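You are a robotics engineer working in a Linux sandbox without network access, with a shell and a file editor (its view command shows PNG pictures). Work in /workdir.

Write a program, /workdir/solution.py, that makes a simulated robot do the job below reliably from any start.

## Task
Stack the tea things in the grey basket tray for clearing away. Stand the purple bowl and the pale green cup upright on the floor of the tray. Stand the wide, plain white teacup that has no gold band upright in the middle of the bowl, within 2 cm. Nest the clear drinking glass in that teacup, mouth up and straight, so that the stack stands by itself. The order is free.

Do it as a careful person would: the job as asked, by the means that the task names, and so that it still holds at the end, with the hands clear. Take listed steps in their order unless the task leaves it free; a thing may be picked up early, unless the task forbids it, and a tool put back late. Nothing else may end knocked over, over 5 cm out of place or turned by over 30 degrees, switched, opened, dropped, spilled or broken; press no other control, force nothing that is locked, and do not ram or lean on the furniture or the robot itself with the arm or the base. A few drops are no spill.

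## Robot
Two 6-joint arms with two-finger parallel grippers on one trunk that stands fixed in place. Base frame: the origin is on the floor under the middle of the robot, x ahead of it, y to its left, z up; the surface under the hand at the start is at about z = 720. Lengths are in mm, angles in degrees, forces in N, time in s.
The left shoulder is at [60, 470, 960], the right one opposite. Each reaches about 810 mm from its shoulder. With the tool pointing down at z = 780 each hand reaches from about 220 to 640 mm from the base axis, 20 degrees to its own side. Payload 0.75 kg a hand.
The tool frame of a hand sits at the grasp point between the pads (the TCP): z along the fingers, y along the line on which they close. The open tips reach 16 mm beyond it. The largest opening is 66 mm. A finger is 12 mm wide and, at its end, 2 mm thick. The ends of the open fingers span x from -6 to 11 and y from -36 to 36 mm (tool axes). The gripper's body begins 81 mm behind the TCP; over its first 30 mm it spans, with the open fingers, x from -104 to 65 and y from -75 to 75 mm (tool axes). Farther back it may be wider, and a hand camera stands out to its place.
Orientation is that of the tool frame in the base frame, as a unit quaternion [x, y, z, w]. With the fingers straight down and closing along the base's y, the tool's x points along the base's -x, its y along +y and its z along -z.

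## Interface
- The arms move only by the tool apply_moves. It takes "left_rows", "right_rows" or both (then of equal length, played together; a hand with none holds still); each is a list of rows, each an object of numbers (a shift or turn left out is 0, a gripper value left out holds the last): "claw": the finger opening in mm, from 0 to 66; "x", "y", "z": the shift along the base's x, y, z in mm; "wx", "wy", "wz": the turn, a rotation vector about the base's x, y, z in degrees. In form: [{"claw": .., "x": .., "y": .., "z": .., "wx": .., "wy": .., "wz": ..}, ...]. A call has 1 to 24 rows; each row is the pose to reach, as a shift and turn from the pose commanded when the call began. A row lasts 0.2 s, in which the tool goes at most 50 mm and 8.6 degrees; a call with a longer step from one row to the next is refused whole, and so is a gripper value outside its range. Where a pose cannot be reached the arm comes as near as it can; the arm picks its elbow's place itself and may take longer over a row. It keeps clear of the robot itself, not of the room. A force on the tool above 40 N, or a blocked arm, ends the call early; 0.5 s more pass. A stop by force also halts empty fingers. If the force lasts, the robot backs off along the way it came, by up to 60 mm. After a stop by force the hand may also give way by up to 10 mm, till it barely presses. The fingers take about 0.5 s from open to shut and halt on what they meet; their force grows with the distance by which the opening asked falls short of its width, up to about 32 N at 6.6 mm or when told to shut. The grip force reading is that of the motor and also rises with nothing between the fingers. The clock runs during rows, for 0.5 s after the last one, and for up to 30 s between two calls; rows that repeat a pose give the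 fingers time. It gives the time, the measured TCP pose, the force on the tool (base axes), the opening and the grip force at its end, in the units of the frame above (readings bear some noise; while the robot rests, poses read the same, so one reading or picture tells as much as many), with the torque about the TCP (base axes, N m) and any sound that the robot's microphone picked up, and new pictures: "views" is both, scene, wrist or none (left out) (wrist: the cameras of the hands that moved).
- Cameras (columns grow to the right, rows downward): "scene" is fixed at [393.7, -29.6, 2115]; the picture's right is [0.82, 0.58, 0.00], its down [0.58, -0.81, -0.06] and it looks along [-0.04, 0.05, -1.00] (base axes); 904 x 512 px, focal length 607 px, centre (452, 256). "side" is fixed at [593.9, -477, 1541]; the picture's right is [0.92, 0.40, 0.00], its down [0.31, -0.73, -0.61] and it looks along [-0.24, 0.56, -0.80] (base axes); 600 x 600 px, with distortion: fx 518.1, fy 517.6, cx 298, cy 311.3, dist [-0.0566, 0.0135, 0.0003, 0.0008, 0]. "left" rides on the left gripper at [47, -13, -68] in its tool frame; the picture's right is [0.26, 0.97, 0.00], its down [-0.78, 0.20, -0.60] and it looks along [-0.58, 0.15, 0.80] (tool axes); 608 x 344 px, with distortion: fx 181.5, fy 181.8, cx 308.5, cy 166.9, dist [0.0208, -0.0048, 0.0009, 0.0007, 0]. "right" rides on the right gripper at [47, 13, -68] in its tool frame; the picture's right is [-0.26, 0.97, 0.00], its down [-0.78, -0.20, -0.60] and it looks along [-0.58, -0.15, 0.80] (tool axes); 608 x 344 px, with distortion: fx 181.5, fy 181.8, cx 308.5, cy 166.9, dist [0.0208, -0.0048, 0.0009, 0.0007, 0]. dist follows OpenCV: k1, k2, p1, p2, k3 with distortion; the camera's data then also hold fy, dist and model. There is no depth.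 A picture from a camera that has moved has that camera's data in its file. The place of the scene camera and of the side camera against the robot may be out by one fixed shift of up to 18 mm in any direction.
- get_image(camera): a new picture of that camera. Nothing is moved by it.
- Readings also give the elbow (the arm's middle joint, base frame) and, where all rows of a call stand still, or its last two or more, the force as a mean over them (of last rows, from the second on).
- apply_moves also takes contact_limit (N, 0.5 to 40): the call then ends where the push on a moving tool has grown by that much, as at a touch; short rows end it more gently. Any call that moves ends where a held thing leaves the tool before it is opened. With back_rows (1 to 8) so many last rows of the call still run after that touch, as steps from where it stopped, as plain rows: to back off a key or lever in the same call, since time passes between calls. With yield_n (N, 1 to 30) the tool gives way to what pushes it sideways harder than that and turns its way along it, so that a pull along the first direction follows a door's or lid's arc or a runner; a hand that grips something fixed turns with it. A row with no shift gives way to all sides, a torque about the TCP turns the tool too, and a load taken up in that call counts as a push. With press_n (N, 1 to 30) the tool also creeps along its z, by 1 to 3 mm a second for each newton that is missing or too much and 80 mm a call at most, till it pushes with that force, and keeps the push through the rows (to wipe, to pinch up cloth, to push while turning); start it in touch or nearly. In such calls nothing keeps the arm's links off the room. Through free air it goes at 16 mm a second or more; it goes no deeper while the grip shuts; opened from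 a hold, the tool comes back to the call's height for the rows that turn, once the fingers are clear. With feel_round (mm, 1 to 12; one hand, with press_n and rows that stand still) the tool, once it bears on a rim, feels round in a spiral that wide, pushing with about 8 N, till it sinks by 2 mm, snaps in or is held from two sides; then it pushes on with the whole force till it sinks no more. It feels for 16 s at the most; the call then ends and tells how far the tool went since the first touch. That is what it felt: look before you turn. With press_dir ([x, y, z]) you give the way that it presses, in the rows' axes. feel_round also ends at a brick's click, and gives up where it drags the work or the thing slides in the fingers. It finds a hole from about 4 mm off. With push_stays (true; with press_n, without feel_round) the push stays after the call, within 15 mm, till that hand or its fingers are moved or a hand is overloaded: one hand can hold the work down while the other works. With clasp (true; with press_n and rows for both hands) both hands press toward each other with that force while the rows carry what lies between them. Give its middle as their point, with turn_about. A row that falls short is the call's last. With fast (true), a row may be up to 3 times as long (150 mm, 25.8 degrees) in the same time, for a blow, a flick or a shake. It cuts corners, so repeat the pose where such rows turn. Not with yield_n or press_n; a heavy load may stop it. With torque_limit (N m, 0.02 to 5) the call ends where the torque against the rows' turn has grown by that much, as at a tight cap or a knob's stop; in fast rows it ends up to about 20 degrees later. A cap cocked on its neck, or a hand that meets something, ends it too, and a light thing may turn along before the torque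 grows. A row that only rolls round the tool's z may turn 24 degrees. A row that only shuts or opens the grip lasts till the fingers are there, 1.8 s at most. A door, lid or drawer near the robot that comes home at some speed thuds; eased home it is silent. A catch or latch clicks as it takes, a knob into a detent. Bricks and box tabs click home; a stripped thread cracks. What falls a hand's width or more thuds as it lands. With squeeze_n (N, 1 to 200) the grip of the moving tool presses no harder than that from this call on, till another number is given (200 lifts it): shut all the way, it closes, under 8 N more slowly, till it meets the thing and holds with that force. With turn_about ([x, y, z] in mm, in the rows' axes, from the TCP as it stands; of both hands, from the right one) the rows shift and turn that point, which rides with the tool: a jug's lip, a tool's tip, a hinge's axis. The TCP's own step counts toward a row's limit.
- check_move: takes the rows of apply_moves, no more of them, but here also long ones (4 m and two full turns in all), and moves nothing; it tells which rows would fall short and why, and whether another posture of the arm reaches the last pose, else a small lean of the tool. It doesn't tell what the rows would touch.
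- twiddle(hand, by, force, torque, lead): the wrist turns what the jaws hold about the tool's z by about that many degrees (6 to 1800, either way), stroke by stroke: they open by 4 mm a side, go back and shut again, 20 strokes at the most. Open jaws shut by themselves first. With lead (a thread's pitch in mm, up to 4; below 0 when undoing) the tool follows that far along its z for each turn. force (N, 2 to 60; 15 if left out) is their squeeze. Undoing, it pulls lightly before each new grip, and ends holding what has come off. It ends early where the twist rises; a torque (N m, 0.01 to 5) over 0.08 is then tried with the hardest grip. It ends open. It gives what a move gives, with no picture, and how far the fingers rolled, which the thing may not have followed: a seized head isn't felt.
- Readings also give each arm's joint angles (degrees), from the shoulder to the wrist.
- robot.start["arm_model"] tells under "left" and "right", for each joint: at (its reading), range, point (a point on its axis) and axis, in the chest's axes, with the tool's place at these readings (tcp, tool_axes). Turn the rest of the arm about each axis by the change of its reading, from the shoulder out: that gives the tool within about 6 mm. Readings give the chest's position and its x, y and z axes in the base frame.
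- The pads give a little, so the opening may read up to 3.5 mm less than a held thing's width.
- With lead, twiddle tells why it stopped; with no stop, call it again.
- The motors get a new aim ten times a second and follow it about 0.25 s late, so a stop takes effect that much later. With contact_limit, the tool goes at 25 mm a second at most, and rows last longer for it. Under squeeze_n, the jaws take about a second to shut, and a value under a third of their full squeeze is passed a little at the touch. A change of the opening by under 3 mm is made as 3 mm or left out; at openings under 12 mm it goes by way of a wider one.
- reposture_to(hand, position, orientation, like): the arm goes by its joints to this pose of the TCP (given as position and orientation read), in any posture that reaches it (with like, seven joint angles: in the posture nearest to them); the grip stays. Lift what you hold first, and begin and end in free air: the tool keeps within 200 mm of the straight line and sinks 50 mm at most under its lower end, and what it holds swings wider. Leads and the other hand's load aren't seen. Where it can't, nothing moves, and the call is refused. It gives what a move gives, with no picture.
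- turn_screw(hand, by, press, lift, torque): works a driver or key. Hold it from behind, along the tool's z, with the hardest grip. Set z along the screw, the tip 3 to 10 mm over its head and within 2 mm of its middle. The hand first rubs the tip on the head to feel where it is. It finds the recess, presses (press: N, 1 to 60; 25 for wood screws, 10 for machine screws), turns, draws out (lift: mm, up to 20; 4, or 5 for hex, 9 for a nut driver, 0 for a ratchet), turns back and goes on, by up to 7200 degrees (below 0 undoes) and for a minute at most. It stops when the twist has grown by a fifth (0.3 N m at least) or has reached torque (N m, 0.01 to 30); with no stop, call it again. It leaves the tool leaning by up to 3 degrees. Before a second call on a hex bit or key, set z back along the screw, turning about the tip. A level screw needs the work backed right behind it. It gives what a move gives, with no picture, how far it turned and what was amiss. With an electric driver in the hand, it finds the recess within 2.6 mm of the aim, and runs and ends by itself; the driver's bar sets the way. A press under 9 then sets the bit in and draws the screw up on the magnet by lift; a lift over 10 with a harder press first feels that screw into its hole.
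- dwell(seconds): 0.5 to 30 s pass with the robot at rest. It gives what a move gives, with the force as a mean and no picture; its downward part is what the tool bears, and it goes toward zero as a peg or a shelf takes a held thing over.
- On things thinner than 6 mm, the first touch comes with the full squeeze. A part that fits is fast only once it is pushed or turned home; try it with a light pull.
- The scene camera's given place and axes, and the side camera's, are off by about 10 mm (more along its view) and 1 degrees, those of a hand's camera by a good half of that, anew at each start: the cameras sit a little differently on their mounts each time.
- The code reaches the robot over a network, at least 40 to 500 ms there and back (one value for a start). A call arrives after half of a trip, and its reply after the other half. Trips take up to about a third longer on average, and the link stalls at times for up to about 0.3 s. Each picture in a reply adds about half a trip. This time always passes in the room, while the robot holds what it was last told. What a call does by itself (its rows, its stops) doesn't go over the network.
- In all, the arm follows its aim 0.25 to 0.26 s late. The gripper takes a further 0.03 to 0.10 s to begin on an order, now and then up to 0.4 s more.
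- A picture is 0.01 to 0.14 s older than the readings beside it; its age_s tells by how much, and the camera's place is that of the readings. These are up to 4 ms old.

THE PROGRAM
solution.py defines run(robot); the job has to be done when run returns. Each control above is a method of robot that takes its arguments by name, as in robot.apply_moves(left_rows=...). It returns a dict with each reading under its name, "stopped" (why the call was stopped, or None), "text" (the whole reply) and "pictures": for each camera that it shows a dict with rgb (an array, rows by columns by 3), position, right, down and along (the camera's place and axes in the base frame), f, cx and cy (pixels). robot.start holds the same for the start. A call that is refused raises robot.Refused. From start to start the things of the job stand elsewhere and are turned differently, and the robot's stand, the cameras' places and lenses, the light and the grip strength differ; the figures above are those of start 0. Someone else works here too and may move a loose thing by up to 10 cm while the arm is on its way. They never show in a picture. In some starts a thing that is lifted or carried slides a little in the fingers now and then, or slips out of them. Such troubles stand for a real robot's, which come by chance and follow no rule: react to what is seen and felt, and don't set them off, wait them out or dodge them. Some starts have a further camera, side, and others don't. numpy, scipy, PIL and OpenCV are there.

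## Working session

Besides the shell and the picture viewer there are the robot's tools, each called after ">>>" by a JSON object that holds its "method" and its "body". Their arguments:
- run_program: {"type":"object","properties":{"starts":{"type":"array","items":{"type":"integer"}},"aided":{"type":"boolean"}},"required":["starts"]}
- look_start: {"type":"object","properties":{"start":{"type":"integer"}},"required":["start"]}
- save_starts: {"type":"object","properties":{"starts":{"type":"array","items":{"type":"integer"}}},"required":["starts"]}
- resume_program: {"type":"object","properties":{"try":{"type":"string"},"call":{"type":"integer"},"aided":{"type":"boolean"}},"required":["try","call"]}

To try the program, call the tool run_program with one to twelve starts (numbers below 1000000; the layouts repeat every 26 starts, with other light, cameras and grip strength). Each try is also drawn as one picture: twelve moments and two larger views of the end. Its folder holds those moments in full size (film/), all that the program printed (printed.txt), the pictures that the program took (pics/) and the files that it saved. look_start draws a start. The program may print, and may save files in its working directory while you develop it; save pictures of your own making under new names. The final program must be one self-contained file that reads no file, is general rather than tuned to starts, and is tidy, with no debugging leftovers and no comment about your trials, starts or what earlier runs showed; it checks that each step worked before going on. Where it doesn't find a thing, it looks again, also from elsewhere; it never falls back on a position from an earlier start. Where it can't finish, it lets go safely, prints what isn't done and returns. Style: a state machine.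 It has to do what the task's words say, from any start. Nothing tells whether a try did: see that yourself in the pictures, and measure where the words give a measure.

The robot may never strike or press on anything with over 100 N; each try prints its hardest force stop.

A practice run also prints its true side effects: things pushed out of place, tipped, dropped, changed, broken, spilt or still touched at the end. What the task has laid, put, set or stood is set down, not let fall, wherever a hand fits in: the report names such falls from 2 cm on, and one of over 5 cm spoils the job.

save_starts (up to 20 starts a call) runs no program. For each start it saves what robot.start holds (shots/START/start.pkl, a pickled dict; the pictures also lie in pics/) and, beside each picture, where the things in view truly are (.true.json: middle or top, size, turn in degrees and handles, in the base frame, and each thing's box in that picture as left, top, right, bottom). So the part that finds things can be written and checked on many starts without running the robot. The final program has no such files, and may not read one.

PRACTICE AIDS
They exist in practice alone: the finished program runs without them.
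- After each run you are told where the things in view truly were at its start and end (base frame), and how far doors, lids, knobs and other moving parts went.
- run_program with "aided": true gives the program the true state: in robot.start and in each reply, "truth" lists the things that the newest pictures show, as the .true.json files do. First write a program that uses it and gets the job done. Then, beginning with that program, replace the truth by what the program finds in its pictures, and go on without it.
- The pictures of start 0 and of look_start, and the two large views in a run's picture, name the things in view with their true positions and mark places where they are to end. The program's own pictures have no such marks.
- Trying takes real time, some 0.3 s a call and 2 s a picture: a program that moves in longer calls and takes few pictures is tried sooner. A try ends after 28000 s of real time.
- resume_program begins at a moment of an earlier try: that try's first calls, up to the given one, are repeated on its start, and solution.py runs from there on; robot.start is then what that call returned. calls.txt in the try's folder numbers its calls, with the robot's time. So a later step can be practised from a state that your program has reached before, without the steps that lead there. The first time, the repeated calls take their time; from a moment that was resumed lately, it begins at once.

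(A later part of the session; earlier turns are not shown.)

```bash
cd /workdir && ls && wc -l src/*.py && cat src/p1_geometry.py src/p2_shapes.py src/p3_vision.py
```

```text
ba.py
cands.pkl
devtools.py
e1.py
e2.py
exp_head.py
fing.pkl
fitdev.py
geo.py
kin.py
lg.py
lib.py
mk.py
mont.py
old
ov.py
pics
replay.py
runs
shot.py
shots
solution.py
src
start0
t1.py
t10.py
t11.py
t12.py
t2.py
t3.py
t4.py
t5.py
t6.py
t7.py
t8.py
t9.py
v
views.pkl
views2.pkl
  148 src/p1_geometry.py
   97 src/p2_shapes.py
  291 src/p3_vision.py
   65 src/p4_scan.py
  142 src/p5_arm.py
  181 src/p6_world.py
  108 src/p7_plan.py
  233 src/p8_job.py
 1265 total
"""Stack the tea things in the tray.

Each vessel is found by its rim, fitted to the pictures' edges, pinched by its wall and set down under
the eye of the hand's camera. The same fits tell how far the arms' readings and the cameras are out.
Lengths are in mm and angles in degrees.
"""
import cv2
import numpy as np
from scipy.ndimage import map_coordinates, maximum_filter
from scipy.spatial.distance import cdist
from scipy.spatial.transform import Rotation

RAD = np.pi / 180
UP = np.array([0.0, 0.0, 1.0])
DOWN = np.diag([-1.0, 1.0, -1.0])
TABLE_Z = 720.0
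HANDS = {"left": 1, "right": -1}


class Trouble(Exception):
    """A step has not worked."""


# ---------------------------------------------------------------- geometry

def turn(vector):
    """Rotation matrix of a rotation vector in degrees."""
    return cv2.Rodrigues(np.asarray(vector, float) * RAD)[0]


def turn_of(matrix):
    return Rotation.from_matrix(matrix).as_rotvec(degrees=True)


def unit(v):
    return v / (np.linalg.norm(v, axis=-1, keepdims=True) + 1e-12)


def heading(degrees):
    return np.array([np.cos(degrees * RAD), np.sin(degrees * RAD), 0.0])


def bearing(v):
    return np.arctan2(v[1], v[0]) / RAD


def wrap(degrees):
    return (degrees + 180.0) % 360.0 - 180.0


def between(a, b, count):
    share = np.linspace(0, 1, count).reshape((-1,) + (1,) * np.ndim(a))
    return a + share * (b - a)


def squared(matrix):
    """The rotation nearest to a matrix of rounded axes."""
    u, _, vt = np.linalg.svd(matrix)
    return u @ vt


class Pose:
    """A rigid placement: p is its origin, the columns of R are its axes."""

    def __init__(self, p, R=None):
        self.p = np.array(p, float)
        self.R = np.eye(3) if R is None else np.array(R, float)

    @classmethod
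    def of(cls, numbers):
        """From x, y, z, lean about x, lean about y and yaw."""
        return cls(numbers[:3], turn([numbers[3], numbers[4], 0]) @ turn(UP * numbers[5]))

    def numbers(self):
        lean = self.lean()
        return np.r_[self.p, lean[:2], bearing(turn(-lean) @ self.R[:, 0])]

    def lean(self):
        """The rotation vector that takes the vertical to this pose's z."""
        return unit(np.cross(UP, self.R[:, 2])) * np.arccos(np.clip(self.R[2, 2], -1, 1)) / RAD

    def tilt(self):
        return np.linalg.norm(self.lean())

    def __matmul__(self, other):
        return Pose(self.p + self.R @ other.p, self.R @ other.R)

    def inverse(self):
        return Pose(-self.R.T @ self.p, self.R.T)

    def out(self, points):
        return points @ self.R.T + self.p

    def into(self, points):
        return (points - self.p) @ self.R

    def shifted(self, shift):
        return Pose(self.p + shift, self.R)

    def at_height(self, z):
        return Pose([self.p[0], self.p[1], z], self.R)

    def error_to(self, other):
        """The shift and the turn that take this pose to another."""
        return np.r_[other.p - self.p, turn_of(other.R @ self.R.T)]


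class Chain:
    """The kinematics of one arm, from the robot's own arm model."""

    def __init__(self, model, chest):
        self.used = [i for i, axis in enumerate(model["axis"]) if np.linalg.norm(axis) > 0.5]
        self.at = np.array(model["at"])[self.used]
        self.range = np.array(model["range"])[self.used]
        self.points = chest.out(np.array(model["point"])[self.used])
        self.axes = unit(np.array(model["axis"])[self.used]) @ chest.R.T
        self.tool = chest @ Pose(model["tcp"], squared(np.array(model["tool_axes"]).T))

    def forward(self, joints):
        """The tool's pose, and its shift and turn for each degree of each joint."""
        R, t, points, axes = np.eye(3), np.zeros(3), [], []
        for point, axis, angle in zip(self.points, self.axes, joints - self.at):
            points.append(R @ point + t)
            axes.append(R @ axis)
            step = turn(axis * angle)
            t, R = t + R @ (point - step @ point), R @ step
        tool = Pose(t, R) @ self.tool
        return tool, np.hstack([np.cross(axes, tool.p - points) * RAD, axes]).T

    def inverse(self, pose):
        """The joints that reach a pose with the elbow up, or None."""
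        joints = self.at.copy()
        for free in (5, 6):
            for _ in range(25):
                tool, jacobian = self.forward(joints)
                error = tool.error_to(pose)
                if free == 5:
                    error[3:] = np.cross(tool.R[:, 2], pose.R[:, 2]) / RAD
                    jacobian[3:] -= np.outer(tool.R[:, 2], tool.R[:, 2] @ jacobian[3:])
                if np.abs(error).max() < (1.0 if free == 5 else 0.02):
                    break
                step = np.linalg.lstsq(jacobian[:, :free], error, rcond=1e-4)[0]
                joints[:free] += step * min(1.0, 30 / np.abs(step).max())
            else:
                return None
            if free == 5:
                joints[5] += turn_of(pose.R @ tool.R.T) @ self.forward(joints)[1][3:, 5]
        return wrap(joints)


# ------------------------------------------------------------------ shapes

class Shape:
    """An open vessel: rings of (radius, height) from the rim down, round a point or a rectangle.

    seat: how high over its foot a thing stands in it. handle: how far its handle reaches along its x.
    pinch: the radius, the depth under the rim and the lean at which the fingers take its wall.
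    looks: the lowest and highest contrast to what is round it, greenness and blueness.
    """

    STEPS = 72

    def __init__(self, label, rings, seat=0, core=(0, 0), handle=0, flange=0, channel="light",
                 pinch=None, looks=None):
        self.label, self.seat, self.handle, self.flange = label, seat, handle, flange
        self.channel, self.pinch, self.looks = channel, pinch, looks
        self.rings, self.core = np.array(rings, float), np.array(core, float)
        self.radius, self.height = self.rings[0]
        self.points = np.vstack([self.ring(*ring) for ring in self.rings])
        corners = self.rings - [1.5, 0]
        if flange:
            corners = np.insert(corners, 1, corners[0] - [flange, 0], 0)
        self.profile = between(corners[:-1], corners[1:], 24).reshape(-1, 2)
        arc = np.linspace(-100, 100, 14 if handle else 0) * RAD
        self.handle_points = np.c_[self.radius + (handle - self.radius - 3) * np.cos(arc), 0 * arc,
                                   self.height - 24 + 18 * np.sin(arc)]

    def ring(self, radius, height, steps=STEPS):
        angles = (np.arange(steps) + 0.5) * 2 * np.pi / steps
        spokes = np.c_[np.cos(angles), np.sin(angles)]
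        return np.c_[spokes * radius + np.sign(spokes) * self.core, np.full(steps, height)]

    def spread(self, points):
        """How far points in the shape's own frame lie from its axis or core."""
        return np.linalg.norm(np.maximum(np.abs(points[..., :2]) - self.core, 0), axis=-1)

    def radius_at(self, height):
        return np.interp(height, self.rings[::-1, 1], self.rings[::-1, 0])

    def gap(self, points, wall=True):
        """The least room between points in the shape's own frame and its wall or handle."""
        near = points[(points[:, 2] < self.height + 20) & (self.spread(points) < self.radius + 50)]
        gaps = [20.0]
        if len(near) and wall:
            gaps.append(cdist(np.c_[self.spread(near), near[:, 2]], self.profile).min() - 1.5)
        if len(near) and self.handle:
            gaps.append(cdist(near, self.handle_points).min() - 5)
        return min(gaps)

    def grip(self, azimuth, flip):
        """The tool's pose in the shape's own frame with the wall between the fingers."""
        radius, depth, lean = self.pinch
        spoke = heading(azimuth)
        axes = turn(np.cross(UP, spoke) * lean) @ turn(UP * (azimuth - 90 * flip)) @ DOWN
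        return Pose(spoke * radius + UP * (self.height - depth) - axes[:, 0] * FINGER_MIDDLE, axes)


SHAPES = {
    "tray": Shape("grey tray", [(39, 67.5), (23, 3)], seat=3, core=(97, 137.3)),
    "bowl": Shape("purple bowl", [(88, 78), (62.8, 0)], seat=4, flange=7, channel="purple",
                  pinch=(81, 11, 13), looks=[(-9, 9), (-9, -0.1), (0.3, 9)]),
    "teacup": Shape("white teacup", [(44, 61), (41.6, 40), (38.8, 25), (30.4, 12), (22.6, 0)],
                    seat=10, handle=69, pinch=(41, 5, 5), looks=[(0, 9), (-0.1, 0.05), (-0.2, 0.15)]),
    "cup": Shape("pale green cup", [(33.7, 69.5), (31.6, 8), (24.6, 0)], handle=62,
                 pinch=(31.5, 6, 1), looks=[(-0.2, 9), (0.05, 0.2), (-0.35, 0)]),
    "glass": Shape("drinking glass", [(35.5, 107.5), (24, 0)], channel="clear",
                   pinch=(33, 9, 5), looks=[(-0.8, 0.4), (-0.15, 0.15), (-0.3, 0.3)]),
}

# One finger, as x, distance outward from its pad, and z: its two convex parts and its tip's outline.
FINGER = [
    np.array([(7, 0, 16), (7, 3, 16), (-2, 0, 16), (-2, 3, 16),
              (19, 4, -38), (19, 25, -38), (-21, 4, -38), (-21, 22, -38)], float),
    np.array([(20, 4, -36), (20, 24, -36), (27, 6, -48), (27, 27, -48), (22, 7, -62), (22, 27, -62),
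              (-21, 4, -38), (-30, 7, -62), (-30, 27, -62)], float),
]
FINGER_TIP = np.array([(14.4, 18.5, -20), (7.1, 3.2, 16), (7.1, 0, 16), (-2.2, 0, 16), (-15.2, 3.5, -20)])
FINGER_MIDDLE = 2.4


def on_finger(points, opening, side):
    return (points + [0, opening / 2, 0]) * [1, side, 1]


def hull_points(corners):
    first, second = np.triu_indices(len(corners), 1)
    return between(corners[first], corners[second], 10).reshape(-1, 3)


def hand_points(opening):
    """Points all over the fingers, the camera and the front of the gripper's body."""
    camera = np.array([(x, y, -55) for x in (30, 70) for y in (-35, 35)], float)
    body = np.array([(x, y, -81) for x in (-104, 65) for y in (-75, 75)], float)
    fingers = [on_finger(hull_points(part), opening, side) for part in FINGER for side in (-1, 1)]
    return np.vstack(fingers + [hull_points(camera), hull_points(body)])


# ------------------------------------------------------------------ vision

class Belief:
    """One Gaussian over named blocks of unknowns: mounts, joint offsets and the things' poses."""

    def __init__(self):
        self.mean, self.cov, self.slot = np.zeros(0), np.zeros((0, 0)), {}

    def __getitem__(self, name):
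        return self.mean[self.slot[name]]

    def set(self, name, mean, sigma):
        if name not in self.slot:
            self.slot[name] = slice(len(self.mean), len(self.mean) + len(sigma))
            self.mean = np.pad(self.mean, (0, len(sigma)))
            self.cov = np.pad(self.cov, (0, len(sigma)))
        slot = self.slot[name]
        self.mean[slot] = mean
        self.cov[slot, :] = self.cov[:, slot] = 0
        self.loosen(name, sigma)

    def loosen(self, name, sigma):
        """Add doubt: one sigma for each unknown, or a matrix whose columns are independent errors."""
        root = np.diag(sigma) if np.ndim(sigma) == 1 else sigma
        self.cov[self.slot[name], self.slot[name]] += root @ root.T

    def save(self):
        return self.mean.copy(), self.cov.copy()

    def restore(self, saved):
        self.mean, self.cov = saved[0].copy(), saved[1].copy()


class View:
    """One picture and the camera that took it."""

    def __init__(self, name, picture):
        self.name = name
        rgb = picture["rgb"].astype(np.float32)
        self.size = np.array(rgb.shape[1::-1])
        self.focal = np.array([picture["f"], picture.get("fy", picture["f"])])
        self.centre = np.array([picture["cx"], picture["cy"]])
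        self.dist = np.array(picture.get("dist", np.zeros(5)), float)
        axes = np.array([picture["right"], picture["down"], picture["along"]], float).T
        self.given = self.pose = Pose(picture["position"], squared(axes))
        self.hidden = np.zeros(rgb.shape[:2], np.uint8)
        self.rgb = cv2.GaussianBlur(rgb, (0, 0), 0.7)
        light, purple = self.rgb.mean(2), self.rgb[..., 2] - self.rgb[..., 1]
        self.channels = {"light": self.rgb[..., 1], "purple": purple + 0.15 * light, "dark": -light,
                         "clear": 100 * np.log(light + 20)}

    def place(self, belief):
        """Put the camera where the belief has it; gives its shift and turn for each unknown."""
        error = belief[self.name]
        self.pose = Pose(self.given.p + error[:3], turn(error[3:]) @ self.given.R)
        jacobian = np.zeros((6, len(belief.mean)))
        jacobian[:, belief.slot[self.name]] = np.eye(6)
        return jacobian

    def project(self, points):
        local = self.pose.into(points)
        flat = local[..., :2] / np.maximum(local[..., 2:], 1e-3)
        x, y = flat[..., 0], flat[..., 1]
        k1, k2, p1, p2, _ = self.dist
        r2 = np.minimum(x * x + y * y, 5.0)
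        gain = 1 + k1 * r2 + k2 * r2 * r2
        bent = np.stack([x * gain + 2 * p1 * x * y + p2 * (r2 + 2 * x * x),
                         y * gain + 2 * p2 * x * y + p1 * (r2 + 2 * y * y)], -1)
        return np.clip(bent * self.focal + self.centre, -9000, 9000)

    def shows(self, pixels):
        inside = ((pixels > 3) & (pixels < self.size - 4)).all(-1)
        index = np.where(inside[..., None], pixels + 0.5, 0).astype(int)
        return inside & (self.hidden[index[..., 1], index[..., 0]] == 0)

    def sample(self, image, pixels):
        return map_coordinates(image, [pixels[..., 1], pixels[..., 0]], order=1, mode="nearest")

    def colours(self, points):
        """The logarithms of the colours at those of the points that are in view, darkest first."""
        pixels = self.project(points)
        columns, rows = (pixels[self.shows(pixels)] + 0.5).astype(int).T
        colours = np.log(self.rgb[rows, columns] + 5)
        return colours[np.argsort(colours.sum(1))]


class HandView(View):
    """A picture from a hand's camera, whose place follows from the arm's joints."""

    def __init__(self, arm, picture):
        super().__init__(arm.name, picture)
        self.arm, self.joints, self.opening = arm, arm.joints(), arm.opening()
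        self.mount = arm.chain.forward(self.joints)[0].inverse() @ self.given

    def place(self, belief):
        self.tool, moves = self.arm.true_pose(self.joints)
        error = belief[self.name + " mount"]
        self.pose = self.tool @ Pose(self.mount.p + error[:3], turn(error[3:]) @ self.mount.R)
        lever = lever_arm(self.pose.p - self.tool.p)
        jacobian = np.zeros((6, len(belief.mean)))
        jacobian[:, belief.slot[self.name + " joints"]] = lever @ moves
        jacobian[:, belief.slot[self.name + " play"]] = lever
        jacobian[:, belief.slot[self.name + " mount"]] = np.kron(np.eye(2), self.tool.R)
        return jacobian

    def finger_points(self, points, side):
        return self.tool.out(on_finger(points, self.opening, side))

    def hide_fingers(self, margin):
        self.hidden[:] = 0
        for side in (-1, 1):
            for part in FINGER:
                pixels = self.project(self.finger_points(hull_points(part), side)).astype(np.int32)
                cv2.fillConvexPoly(self.hidden, cv2.convexHull(pixels), 1)
        self.hidden = cv2.dilate(self.hidden, np.ones((2 * margin + 1,) * 2, np.uint8))


def lever_arm(offset):
    """What a body's shift and turn at one point come to at a point that lies offset from it."""
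    lever = np.eye(6)
    lever[:3, 3:] = np.cross(np.eye(3), offset).T * RAD
    return lever


class Edges:
    """Points on a model's outline as one camera should see them, with their outward normals."""

    SPACING = 4.0

    def __init__(self, view, channel, starts, ends, keep=None):
        self.view, self.channel = view, channel
        counts = np.maximum(1, np.linalg.norm(ends - starts, axis=1).astype(int))
        segment = np.repeat(np.arange(len(counts)), counts)
        share = np.concatenate([(np.arange(n) + 0.5) / n for n in counts])
        along = (ends - starts)[segment]
        points = starts[segment] + along * share[:, None]
        pixels = view.project(points)
        strides = np.minimum(np.linalg.norm(np.diff(pixels, axis=0), axis=1), self.SPACING)
        chosen = np.r_[True, np.diff(np.r_[0, np.cumsum(strides)] // self.SPACING) > 0]
        chosen &= view.shows(pixels)
        if keep is not None and chosen.any():
            chosen[chosen] = keep(points[chosen])
        self.points, self.pixels = points[chosen], pixels[chosen]
        self.tangents = unit(view.project(self.points + 0.2 * unit(along[chosen])) - self.pixels)
        self.normals = np.c_[-self.tangents[:, 1], self.tangents[:, 0]]
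        self.slopes = np.stack([view.project(self.points + 0.1 * step) - self.pixels
                                for step in np.eye(3)], -1) * 10

    def flow(self, centre):
        """Each point's way in the picture for a shift of the model and a turn about a centre."""
        turning = np.cross((self.points - centre)[:, None], self.slopes) * RAD
        return np.concatenate([self.slopes, turning], -1)

    def find(self, reach):
        """For each point the best falling edge along its normal: offset in pixels and strength.

        In the clear channel an edge may fall or rise.
        """
        steps = np.arange(-reach - 1.5, reach + 1.6, 0.5)
        pixels = self.pixels[:, None] + self.normals[:, None] * steps[:, None]
        image = self.view.channels[self.channel]
        values = sum(self.view.sample(image, pixels + self.tangents[:, None] * aside)
                     for aside in (-1.5, 0, 1.5)) / 3
        fall, steps = (values[:, :-4] - values[:, 4:]) / 2, steps[3:-3]
        if self.channel == "clear":
            fall = np.abs(fall)
        before, here, after = fall[:, :-2], fall[:, 1:-1], fall[:, 2:]
        peaks = np.where((here >= before) & (here > after), here, 0)
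        best = np.argmax(np.sqrt(np.maximum(peaks, 0)) * np.exp(-0.6 * (steps / reach) ** 2), 1)
        rows = np.arange(len(best))
        before, here, after = before[rows, best], here[rows, best], after[rows, best]
        finer = 0.25 * (after - before) / np.maximum(2 * here - before - after, 1e-3)
        return steps[best] + np.clip(finer, -0.5, 0.5), peaks[rows, best]


def blocked(eye, points, shape, pose, margin=2.5):
    """Which of the points the wall of another vessel hides from the eye."""
    eye, points = pose.into(eye), pose.into(points)
    low = np.clip(points[:, 2], 0, None)
    heights = between(np.full(len(points), shape.height + margin), low, 6)
    rays = eye + (points - eye) * ((heights - eye[2]) / (points[:, 2] - eye[2]))[..., None]
    gaps = shape.spread(rays) - shape.radius_at(heights)
    return (low < shape.height + margin) & (gaps.min(0) < margin) & (gaps.max(0) > -margin)


def outline(view, channel, shape, pose, others):
    """The silhouette of a vessel, without what other vessels hide and without its handle.

    A clear vessel shows both edges of its rim all round as well.
    """
    points = pose.out(shape.points)
    depth = np.maximum(view.pose.p[2] - points[:, 2:], 1.0)
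    plan = 1000 * (points[:, :2] - view.pose.p[:2]) / depth
    first = cv2.convexHull(plan.astype(np.float32), returnPoints=False)[:, 0]
    second = np.roll(first, -1)
    wanted = np.ones(len(first), bool)
    if shape.flange:
        wanted = first // shape.STEPS == second // shape.STEPS
    rims = []
    if shape.channel == "clear":
        wanted = np.maximum(first, second) >= shape.STEPS
        rims = [pose.out(shape.ring(shape.radius - wall, shape.height)) for wall in (0, 2.8)]
    starts = np.vstack([points[first[wanted]]] + rims)
    ends = np.vstack([points[second[wanted]]] + [np.roll(rim, -1, 0) for rim in rims])

    def keep(candidates):
        seen = np.ones(len(candidates), bool)
        for other in others:
            seen &= ~blocked(view.pose.p, candidates, *other)
        if shape.handle:
            gaps = cdist(view.project(candidates), view.project(pose.out(shape.handle_points))).min(1)
            seen &= gaps > 6 * view.focal[0] / np.linalg.norm(pose.p - view.pose.p)
        return seen

    return Edges(view, channel, starts, ends, keep)


class Sighting:
    """What one fit made of one model: its points in view, and the share that lie on an edge."""

    def __init__(self, edges):
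        offsets, strengths = edges.find(3)
        self.count = len(offsets)
        self.support = np.mean((np.abs(offsets) < 1.3) & (strengths > 3)) if self.count else 0.0

    def good(self, support=0.5):
        return self.count >= 12 and self.support >= support


def fit(belief, models, noise=1.5):
    """Move the belief till the models lie on the picture's edges; gives a Sighting for each.

    models() gives, for the belief as it stands, a dict of (edges, flow), flow being each point's way
    in the picture for each unknown.
    """
    prior, information = belief.mean.copy(), np.linalg.inv(belief.cov)
    search(belief, models, prior, information)
    for reach in (7, 5, 3, 2, 2):
        normal, pull = information.copy(), information @ (prior - belief.mean)
        for edges, flow in models().values():
            offsets, strengths = edges.find(reach)
            rows = np.einsum("nk,nkj->nj", edges.normals, flow)
            weights = np.clip(strengths / 6 - 0.3, 0, 1) / (1 + (offsets / (0.3 * reach)) ** 2) / noise ** 2
            normal += rows.T @ (rows * weights[:, None])
            pull += rows.T @ (weights * offsets)
        belief.mean += np.linalg.solve(normal, pull)
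    cov = np.linalg.inv(normal)
    belief.cov = (cov + cov.T) / 2
    return {name: Sighting(edges) for name, (edges, _) in models().items()}


def search(belief, models, prior, information):
    """Draw guesses from the belief, ever closer round the best one, to land near the right edges."""
    random = np.random.default_rng(0)
    root = np.linalg.cholesky(belief.cov)
    scale = 1.2
    while True:
        parts = [(edges, flow[::3] @ root) for edges, flow in models().values() if len(flow)]
        if not parts:
            return
        doubt = scale * max(np.median(np.linalg.norm(flow, axis=(1, 2))) for _, flow in parts)
        if doubt < 2.5:
            return
        flows = np.vstack([flow.reshape(-1, len(prior)) for _, flow in parts])
        _, sizes, ways = np.linalg.svd(flows, full_matrices=False)
        ways = ways[sizes > 1e-2 * sizes[0]]
        draws = scale * random.standard_normal((1500, len(ways))) @ ways
        draws[0] = 0
        off = belief.mean - prior + draws @ root.T
        score = -0.5 * np.einsum("ki,ki->k", off @ information, off)
        blur = float(np.clip(doubt / 5, 1.2, 5))
        for edges, flow in parts:
            pixels = edges.pixels[::3] + np.einsum("nij,kj->kni", flow, draws, optimize=True)
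            score += edge_evidence(edges.view, edges.channel, pixels, edges.normals[::3], blur).sum(1)
        belief.mean += root @ draws[np.argmax(score)]
        scale *= 0.55


def edge_evidence(view, channel, pixels, normals, blur):
    """From -1 to 1, how much the picture has an edge across each normal within about blur pixels."""
    image = view.channels[channel]
    if channel != "clear":
        smooth, step = cv2.GaussianBlur(image, (0, 0), blur), normals * blur
        return np.clip((view.sample(smooth, pixels - step) - view.sample(smooth, pixels + step)) / 25, -0.3, 1)
    down, right = np.gradient(image)
    doubled = (right + 1j * down) ** 2 / (right ** 2 + down ** 2 + 16)
    wanted = (normals[:, 0] + 1j * normals[:, 1]) ** 2
    return 1.5 * sum(view.sample(cv2.GaussianBlur(part(doubled), (0, 0), 0.7 * blur), pixels) * part(wanted)
                     for part in (np.real, np.imag))
```

```bash
cd /workdir && cat src/p4_scan.py src/p5_arm.py src/p6_world.py
```

```text
# --------------------------------------------------------- table-wide scan

PITCH = 2.5
GRID = np.stack(np.meshgrid(np.arange(150, 860, PITCH), np.arange(-620, 620, PITCH), indexing="ij"), -1)


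def plan_edges(view, z):
    """A picture laid flat on the level z: its edges as doubled angles, and where it shows anything."""
    pixels = view.project(np.dstack([GRID, np.full(GRID.shape[:2], z)])).astype(np.float32)
    plan = cv2.remap(np.log(view.rgb + 15), pixels, None, cv2.INTER_LINEAR)
    slope = np.gradient(plan, axis=0) + 1j * np.gradient(plan, axis=1)
    field = (slope ** 2).mean(2) / ((np.abs(slope) ** 2).mean(2) + 0.04 ** 2)
    shown = view.shows(pixels)
    return field * shown, shown


def rim_stencil(shape, yaw):
    """The edges that a vessel's rim should make in such a plan."""
    cells = int((np.linalg.norm(shape.core) + shape.radius) / PITCH) + 3
    steps = np.arange(-cells, cells + 1) * PITCH
    own = (steps[:, None] + 1j * steps) * np.exp(-1j * yaw * RAD)
    spoke = (own.real - np.clip(own.real, -shape.core[0], shape.core[0])
             + 1j * (own.imag - np.clip(own.imag, -shape.core[1], shape.core[1])))
    weight = np.exp(-0.5 * ((np.abs(spoke) - shape.radius + 1) / 1.8) ** 2)
    return weight / weight.sum() * np.exp(2j * (np.angle(spoke) + yaw * RAD))


def correlate(image, stencil):
    return cv2.filter2D(image.astype(np.float32), -1, stencil, borderType=cv2.BORDER_CONSTANT)


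def scan(views, shape, count):
    """The likeliest places of a vessel's rim over the whole table, as (score, pose)."""
    plans = [plan_edges(view, TABLE_Z + shape.height) for view in views]
    yaws = np.arange(0, 180, 3) if shape.core.any() else [0]
    scores = []
    for yaw in yaws:
        stencil = rim_stencil(shape, yaw)
        matches = [correlate(field.real, stencil.real) + correlate(field.imag, stencil.imag)
                   for field, _ in plans]
        seen = correlate(sum(shown for _, shown in plans), np.abs(stencil))
        scores.append(sum(0.3 * match + 0.7 * maximum_filter(match, 3) for match in matches) / (seen + 0.3))
    best, turned = np.max(scores, 0), np.argmax(scores, 0)
    peaks = np.argwhere((best == maximum_filter(best, 13)) & (best > 0.1))
    peaks = sorted(map(tuple, peaks), key=lambda cell: -best[cell])[:count]
    return [(best[cell], Pose(np.r_[GRID[cell], TABLE_Z], turn(UP * yaws[turned[cell]]))) for cell in peaks]


def handle_yaw(views, shape, pose):
    """The yaw at which a handle stands out light beside a vessel."""
    yaws = np.arange(0, 360, 4)
    rails = shape.handle_points[2:-2] + np.array([0, -13, 13])[:, None, None] * [0, 1, 0]
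    points = np.array([Pose(pose.p, turn(UP * yaw)).out(rails) for yaw in yaws])
    total, count = 0, 8
    for view in views:
        body = np.zeros_like(view.hidden)
        cv2.fillConvexPoly(body, cv2.convexHull(view.project(pose.out(shape.points)).astype(np.int32)), 1)
        pixels = view.project(points)
        free = view.shows(pixels).all(1) & (view.sample(cv2.dilate(body, None), pixels) == 0).all(1)
        light = view.sample(view.channels["clear"], pixels)
        total += (np.clip((light[:, 0] - light[:, 1:].max(1)) / 25, -0.3, 1) * free).sum(1)
        count += free.sum(1)
    return yaws[np.argmax(total / count)]


# -------------------------------------------------------------------- arms

class Arm:
    """One arm. Its poses are true ones: the readings corrected by what the pictures have shown.

    The shoulder trails its command by its friction, so the command leads it by that much.
    """

    LONGEST_CALL = 21

    def __init__(self, world, name):
        self.world, self.belief, self.name = world, world.belief, name
        start = world.reply
        chest = Pose(start["chest position"], squared(np.array(start["chest axes"]).T))
        self.chain = Chain(start["arm_model"][name], chest)
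        self.shoulder = self.chain.points[1]
        self.lead = 0.0
        self.belief.set(name + " joints", 0, [1.2, 0.8, 1, 3, 2.5, 3])
        self.belief.set(name + " mount", 0, [5, 5, 4, 0.5, 0.5, 0.3])
        self.forget_play()

    def forget_play(self):
        self.belief.set(self.name + " play", 0, [1, 1, 1, 0.2, 0.2, 0.2])

    def joints(self):
        return np.array(self.world.reply[self.name + "_joint angles"])[self.chain.used]

    def opening(self):
        return self.world.reply[self.name + "_grip_width"]

    def true_pose(self, joints):
        tool, moves = self.chain.forward(joints + self.belief[self.name + " joints"])
        play = self.belief[self.name + " play"]
        return Pose(tool.p + play[:3], turn(play[3:]) @ tool.R), moves

    def pose(self):
        return self.true_pose(self.joints())[0]

    def joints_for(self, pose):
        """The readings at which the tool is truly at the pose, or None."""
        if np.linalg.norm(pose.p - 200 * pose.R[:, 2] - self.shoulder) > 610:
            return None
        play = self.belief[self.name + " play"]
        joints = self.chain.inverse(Pose(pose.p - play[:3], turn(-play[3:]) @ pose.R))
        return None if joints is None else joints - self.belief[self.name + " joints"]

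    def strain(self, pose):
        """How awkward a pose is: near full stretch, folded tight or with the hand spun far."""
        joints = self.joints_for(pose)
        low, high = self.chain.range.T
        if joints is None or (joints < low + 8).any() or (joints > high - 8).any():
            return np.inf
        return (max(0, 60 - joints[2], 2 * (joints[2] - 105)) / 10) ** 2 + (joints[5] / 130) ** 4

    def waypoints(self, pose, speed, about):
        """A straight move of a point that rides with the tool, in eased legs of one call each."""
        now, goal = self.joints(), self.joints_for(pose)
        if goal is None:
            raise Trouble("a pose is out of the %s arm's reach" % self.name)
        here, moves = self.chain.forward(now)
        start, end = here @ Pose(about), self.chain.forward(goal)[0] @ Pose(about)
        change = Pose(end.p - start.p, end.R @ start.R.T).numbers()
        spin = (goal - now)[[0, 5]] @ moves[5, [0, 5]]
        change[5] = spin + wrap(change[5] - spin)
        length = max(np.linalg.norm(change[:3]) / speed, np.linalg.norm(change[3:]) / min(7, speed / 2.5))
        legs = int(1.5 * length / self.LONGEST_CALL) + 1
        share = np.linspace(0, 1, max(2, int(1.5 * length / legs) + 1) + 1)
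        share -= 0.5 * np.sin(2 * np.pi * share) / (2 * np.pi)
        steps = [[Pose.of(change * (leg + part) / legs) for part in share] for leg in range(legs)]
        return [[Pose(start.p + step.p, step.R @ start.R) @ Pose(-about) for step in leg] for leg in steps]

    def move(self, pose, speed=32, claw=None, about=np.zeros(3), **options):
        """Go to a pose at about speed mm a row. Gives why the arm was stopped, or None."""
        joints = self.joints()
        for leg in self.waypoints(pose, speed, about):
            track = []
            for waypoint in leg:
                for _ in range(2):
                    tool, moves = self.chain.forward(joints)
                    step = np.linalg.lstsq(moves, tool.error_to(waypoint), rcond=1e-3)[0]
                    joints = joints + np.clip(step, -15, 15)
                track.append((joints[1], moves[:, 1]))
            commands = [self.led(leg[0], track[0][1])]
            for row, (waypoint, (angle, swing)) in enumerate(zip(leg, track)):
                friction = 0.5 + 0.07 * np.linalg.norm(swing[:3])
                ahead = track[min(row + 4, len(track) - 1)][0] - angle
                if abs(ahead) > 0.2:
                    self.lead += np.clip(np.sign(ahead) * friction - self.lead, *np.array([-1, 1]) * (0.7 if row else 3))
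                commands.append(self.led(waypoint, swing))
            stopped = self.play([commands[0].error_to(command) for command in commands[1:] + commands[-1:]],
                                claw, **options)
            if stopped:
                self.lead = 0.0
                return stopped
            self.lead = np.clip(self.lead + joints[1] - self.joints()[1], -friction, friction)
        return None

    def led(self, pose, swing):
        return Pose(pose.p + swing[:3] * self.lead, turn(swing[3:] * self.lead) @ pose.R)

    def play(self, steps, claw=None, **options):
        rows = [dict(zip(("x", "y", "z", "wx", "wy", "wz"), map(float, step))) for step in steps]
        if claw is not None:
            rows = [dict(row, claw=float(claw)) for row in rows]
        self.world.reply = self.world.robot.apply_moves(**{self.name + "_rows": rows}, **options)
        return self.world.reply["stopped"]

    def go(self, pose, speed=32, within=np.inf, **options):
        """Move through free air, then take up what the soft joints have left undone."""
        for _ in range(3):
            stopped = self.move(pose, speed, **options)
            if stopped:
                raise Trouble("the %s arm was stopped: %s" % (self.name, stopped))
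            error = self.pose().error_to(pose)
            if np.linalg.norm(error * [1, 1, 0.4, 1.5, 1.5, 0.5]) < within:
                break

    def grip(self, claw):
        self.play([np.zeros(6)] * 3, claw)

    def rise(self, z):
        here = self.pose()
        if here.p[2] < z - 10:
            self.go(here.at_height(z), 20)

    def park(self):
        rest = Pose([270, 450 * HANDS[self.name], 1040], DOWN)
        if np.linalg.norm(self.pose().p - rest.p) > 60:
            self.rise(890)
            self.go(rest)

    def lookout(self, point, height, spin=0, pitch=0):
        """A pose from which the hand's camera has a point in clear view from that far above."""
        way = bearing(point - self.shoulder)
        axes = turn(UP * (way + spin * HANDS[self.name])) @ turn([0, pitch, 0]) @ DOWN
        gaze = axes @ [-0.33, 0, 0.94]
        pose = Pose(point + gaze * height / gaze[2] - axes @ [47, 0, -68], axes)
        shifts = [heading(way) * distance for distance in np.arange(-200, 201, 20)]
        return min((pose.shifted(shift) for shift in shifts),
                   key=lambda option: self.strain(option) + (np.linalg.norm(option.p - pose.p) / 30) ** 2)


# ------------------------------------------------------------------- world

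STANDING = np.array([0.3, 0.3, 0.3, 0.1, 0.1, 0.3])


class World:
    """Where the cameras, the hands and the things are, kept up to date from pictures."""

    def __init__(self, robot):
        self.robot, self.reply, self.belief = robot, robot.start, Belief()
        self.fixed = [name for name in ("scene", "side") if name in robot.start["pictures"]]
        for name in self.fixed:
            self.belief.set(name, 0, [10, 10, 14, 0.8, 0.8, 0.8])
        for name in SHAPES:
            self.belief.set(name, 0, STANDING)
        self.arms = {name: Arm(self, name) for name in HANDS}
        self.known, self.grey, self.mistaken = set(), {}, []

    def pose(self, name):
        return Pose.of(self.belief[name])

    def put(self, name, pose, sigma=0):
        self.belief.set(name, pose.numbers(), np.maximum(STANDING, sigma))
        self.known.add(name)

    def loosen(self, name, distance):
        self.belief.loosen(name, np.array([1, 1, 0, 0, 0, 0.2]) * distance)

    def others(self, *names):
        return [(SHAPES[other], self.pose(other)) for other in sorted(self.known - set(names))]

    def inside(self, point, name):
        shape = SHAPES[name]
        return name in self.known and shape.spread(self.pose(name).into(point)) < shape.radius

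    def view(self, camera):
        picture = self.robot.get_image(camera=camera)["pictures"][camera]
        if camera not in self.arms:
            view = View(camera, picture)
            view.place(self.belief)
            return view
        self.arms[camera].forget_play()
        view = HandView(self.arms[camera], picture)
        view.place(self.belief)
        view.hide_fingers(5)
        return view

    def refine(self, view, names, camera_free=True):
        """Fit the named things, and with them the camera, to one picture."""
        channels = {name: SHAPES[name].channel for name in names}
        for name in names:
            if SHAPES[name].handle and self.inside(self.pose(name).p, "tray"):
                channels[name] = "clear"

        def models():
            camera, parts = view.place(self.belief), {}
            for name in names:
                shape, pose = SHAPES[name], self.pose(name)
                edges = outline(view, channels[name], shape, pose, self.others(name))
                flow = -edges.flow(view.pose.p) @ camera * camera_free
                flow[..., self.belief.slot[name]] = edges.flow(pose.p) * [1, 1, 1, 1, 1, shape.core.any()]
                parts[name] = edges, flow
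            return parts

        return fit(self.belief, models)

    def observe(self, view, names):
        """Refine, leaving out each thing that does not lie on the edges. Gives the things confirmed."""
        names = [name for name in names if name in self.known]
        while names:
            saved = self.belief.save()
            sightings = self.refine(view, names)
            shown = [name for name in names if sightings[name].count]
            worst = min(shown, key=lambda name: sightings[name].support, default=None)
            if worst is None or sightings[worst].support >= 0.5:
                return {name for name in names if sightings[name].good()}
            self.belief.restore(saved)
            view.place(self.belief)
            names.remove(worst)
        return set()

    def fit_fingers(self, view):
        """Find the hand camera's mount from where it sees its own open fingers."""
        def models():
            camera, parts = view.place(self.belief), {}
            mount = self.belief.slot[view.name + " mount"]
            for side in (-1, 1):
                corners = view.finger_points(FINGER_TIP[::side], side)
                edges = Edges(view, "dark", corners[:-1], corners[1:])
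                flow = np.zeros((len(edges.points), 2, len(self.belief.mean)))
                flow[..., mount] = -edges.flow(view.pose.p) @ camera[:, mount]
                parts[side] = edges, flow
            return parts

        saved = self.belief.save()
        view.hidden[:] = 0
        found = all(sighting.good(0.35) for sighting in fit(self.belief, models, noise=3).values())
        if not found:
            self.belief.restore(saved)
        view.place(self.belief)
        view.hide_fingers(5)
        return found

    def fit_held(self, view, name, held):
        """Measure how a thing hangs in the fingers; held is its last known pose in the tool frame."""
        pose = view.tool @ held
        self.put(name, pose)
        slips = np.kron(np.eye(2), view.tool.R) * [2, 1, 4, 3, 6, 4]
        self.belief.loosen(name, lever_arm(pose.p - view.tool.p) @ slips)
        if not self.refine(view, [name], camera_free=False)[name].good(0.4):
            self.put(name, pose)
            return None
        return view.tool.inverse() @ self.pose(name)

    def note_grey(self, view):
        """Take the tray's floor as this camera's grey."""
        floor = np.vstack([SHAPES["tray"].ring(-inset, 3) for inset in (10, 40, 70)])
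        colours = view.colours(self.pose("tray").out(floor))
        if len(colours) > 50:
            self.grey.setdefault(view.name, np.median(colours[len(colours) // 2:], 0))

    def mismatch(self, name, pose, views):
        """How far the colours at a place are from those of the named thing."""
        shape, features = SHAPES[name], []
        mouth, surround = (np.vstack([shape.ring(shape.radius * share, shape.height, 40) for share in shares])
                           for shares in (np.linspace(0.6, 0.97, 6), (1.3, 1.6)))
        for view in views:
            within, without = view.colours(pose.out(mouth)), view.colours(pose.out(surround))
            within = within[within.max(1) < np.log(250)]
            if view.name in self.grey and len(within) > 80 and len(without) > 20:
                colour = np.median(within[len(within) // 2:], 0)
                red, green, blue = colour - self.grey[view.name]
                features.append([colour.mean() - np.median(without.mean(1)),
                                 green - (red + blue) / 2, blue - green])
        if shape.looks is None or not features:
            return 0.0
        feature = np.median(features, 0)
        return np.abs(feature - np.clip(feature, *np.transpose(shape.looks))) @ [0.8, 8, 2]

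    def rest(self, name, pose):
        """A pose found by its rim, stood on whatever is under it; None if another thing is there."""
        shape, z = SHAPES[name], TABLE_Z
        for other, place in self.others(name):
            if shape.core.any() or shape.radius > other.radius + other.core[0] + 5:
                continue
            spread = other.spread(place.into(pose.p))
            if other.seat and spread < other.radius - 0.9 * shape.rings[-1, 0] + 5 * (name == "glass"):
                z = max(z, place.p[2] + other.seat)
            elif spread < other.radius + 0.6 * shape.radius:
                return None
        return pose.at_height(z)

    def locate(self, name, views):
        """Search the whole table for a thing. Where it is not found, all stays as it was."""
        shape, saved, known, ranked = SHAPES[name], self.belief.save(), set(self.known), []
        for score, pose in scan(views, shape, 10):
            pose = self.rest(name, pose)
            if pose is not None:
                score -= self.mismatch(name, pose, views)
                score -= 0.1 * sum(np.linalg.norm(pose.p - place) < 15 for place in self.mistaken)
                ranked.append((score, pose))
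        for score, pose in sorted(ranked, key=lambda entry: -entry[0])[:3]:
            if score < 0.25:
                break
            self.put(name, pose, [3, 3, 0, 0, 0, 1.5])
            if any([self.refine(view, [name], camera_free=False)[name].good(0.55) for view in views]):
                pose = self.pose(name)
                if shape.handle:
                    pose = Pose(pose.p, turn(UP * handle_yaw(views, shape, pose)))
                self.put(name, pose, [4, 4, 0, 0, 0, 1.5])
                return True
            self.belief.restore(saved)
        self.known = known
        return False

    def room(self, points, *skipped):
        """The least gap between points and the robot's stand or any vessel but the skipped ones."""
        gaps = [shape.gap(pose.into(points)) for shape, pose in self.others(*skipped)]
        return min(gaps + [np.maximum(points[:, 0] - 175, points[:, 2] - 850).min()])
```

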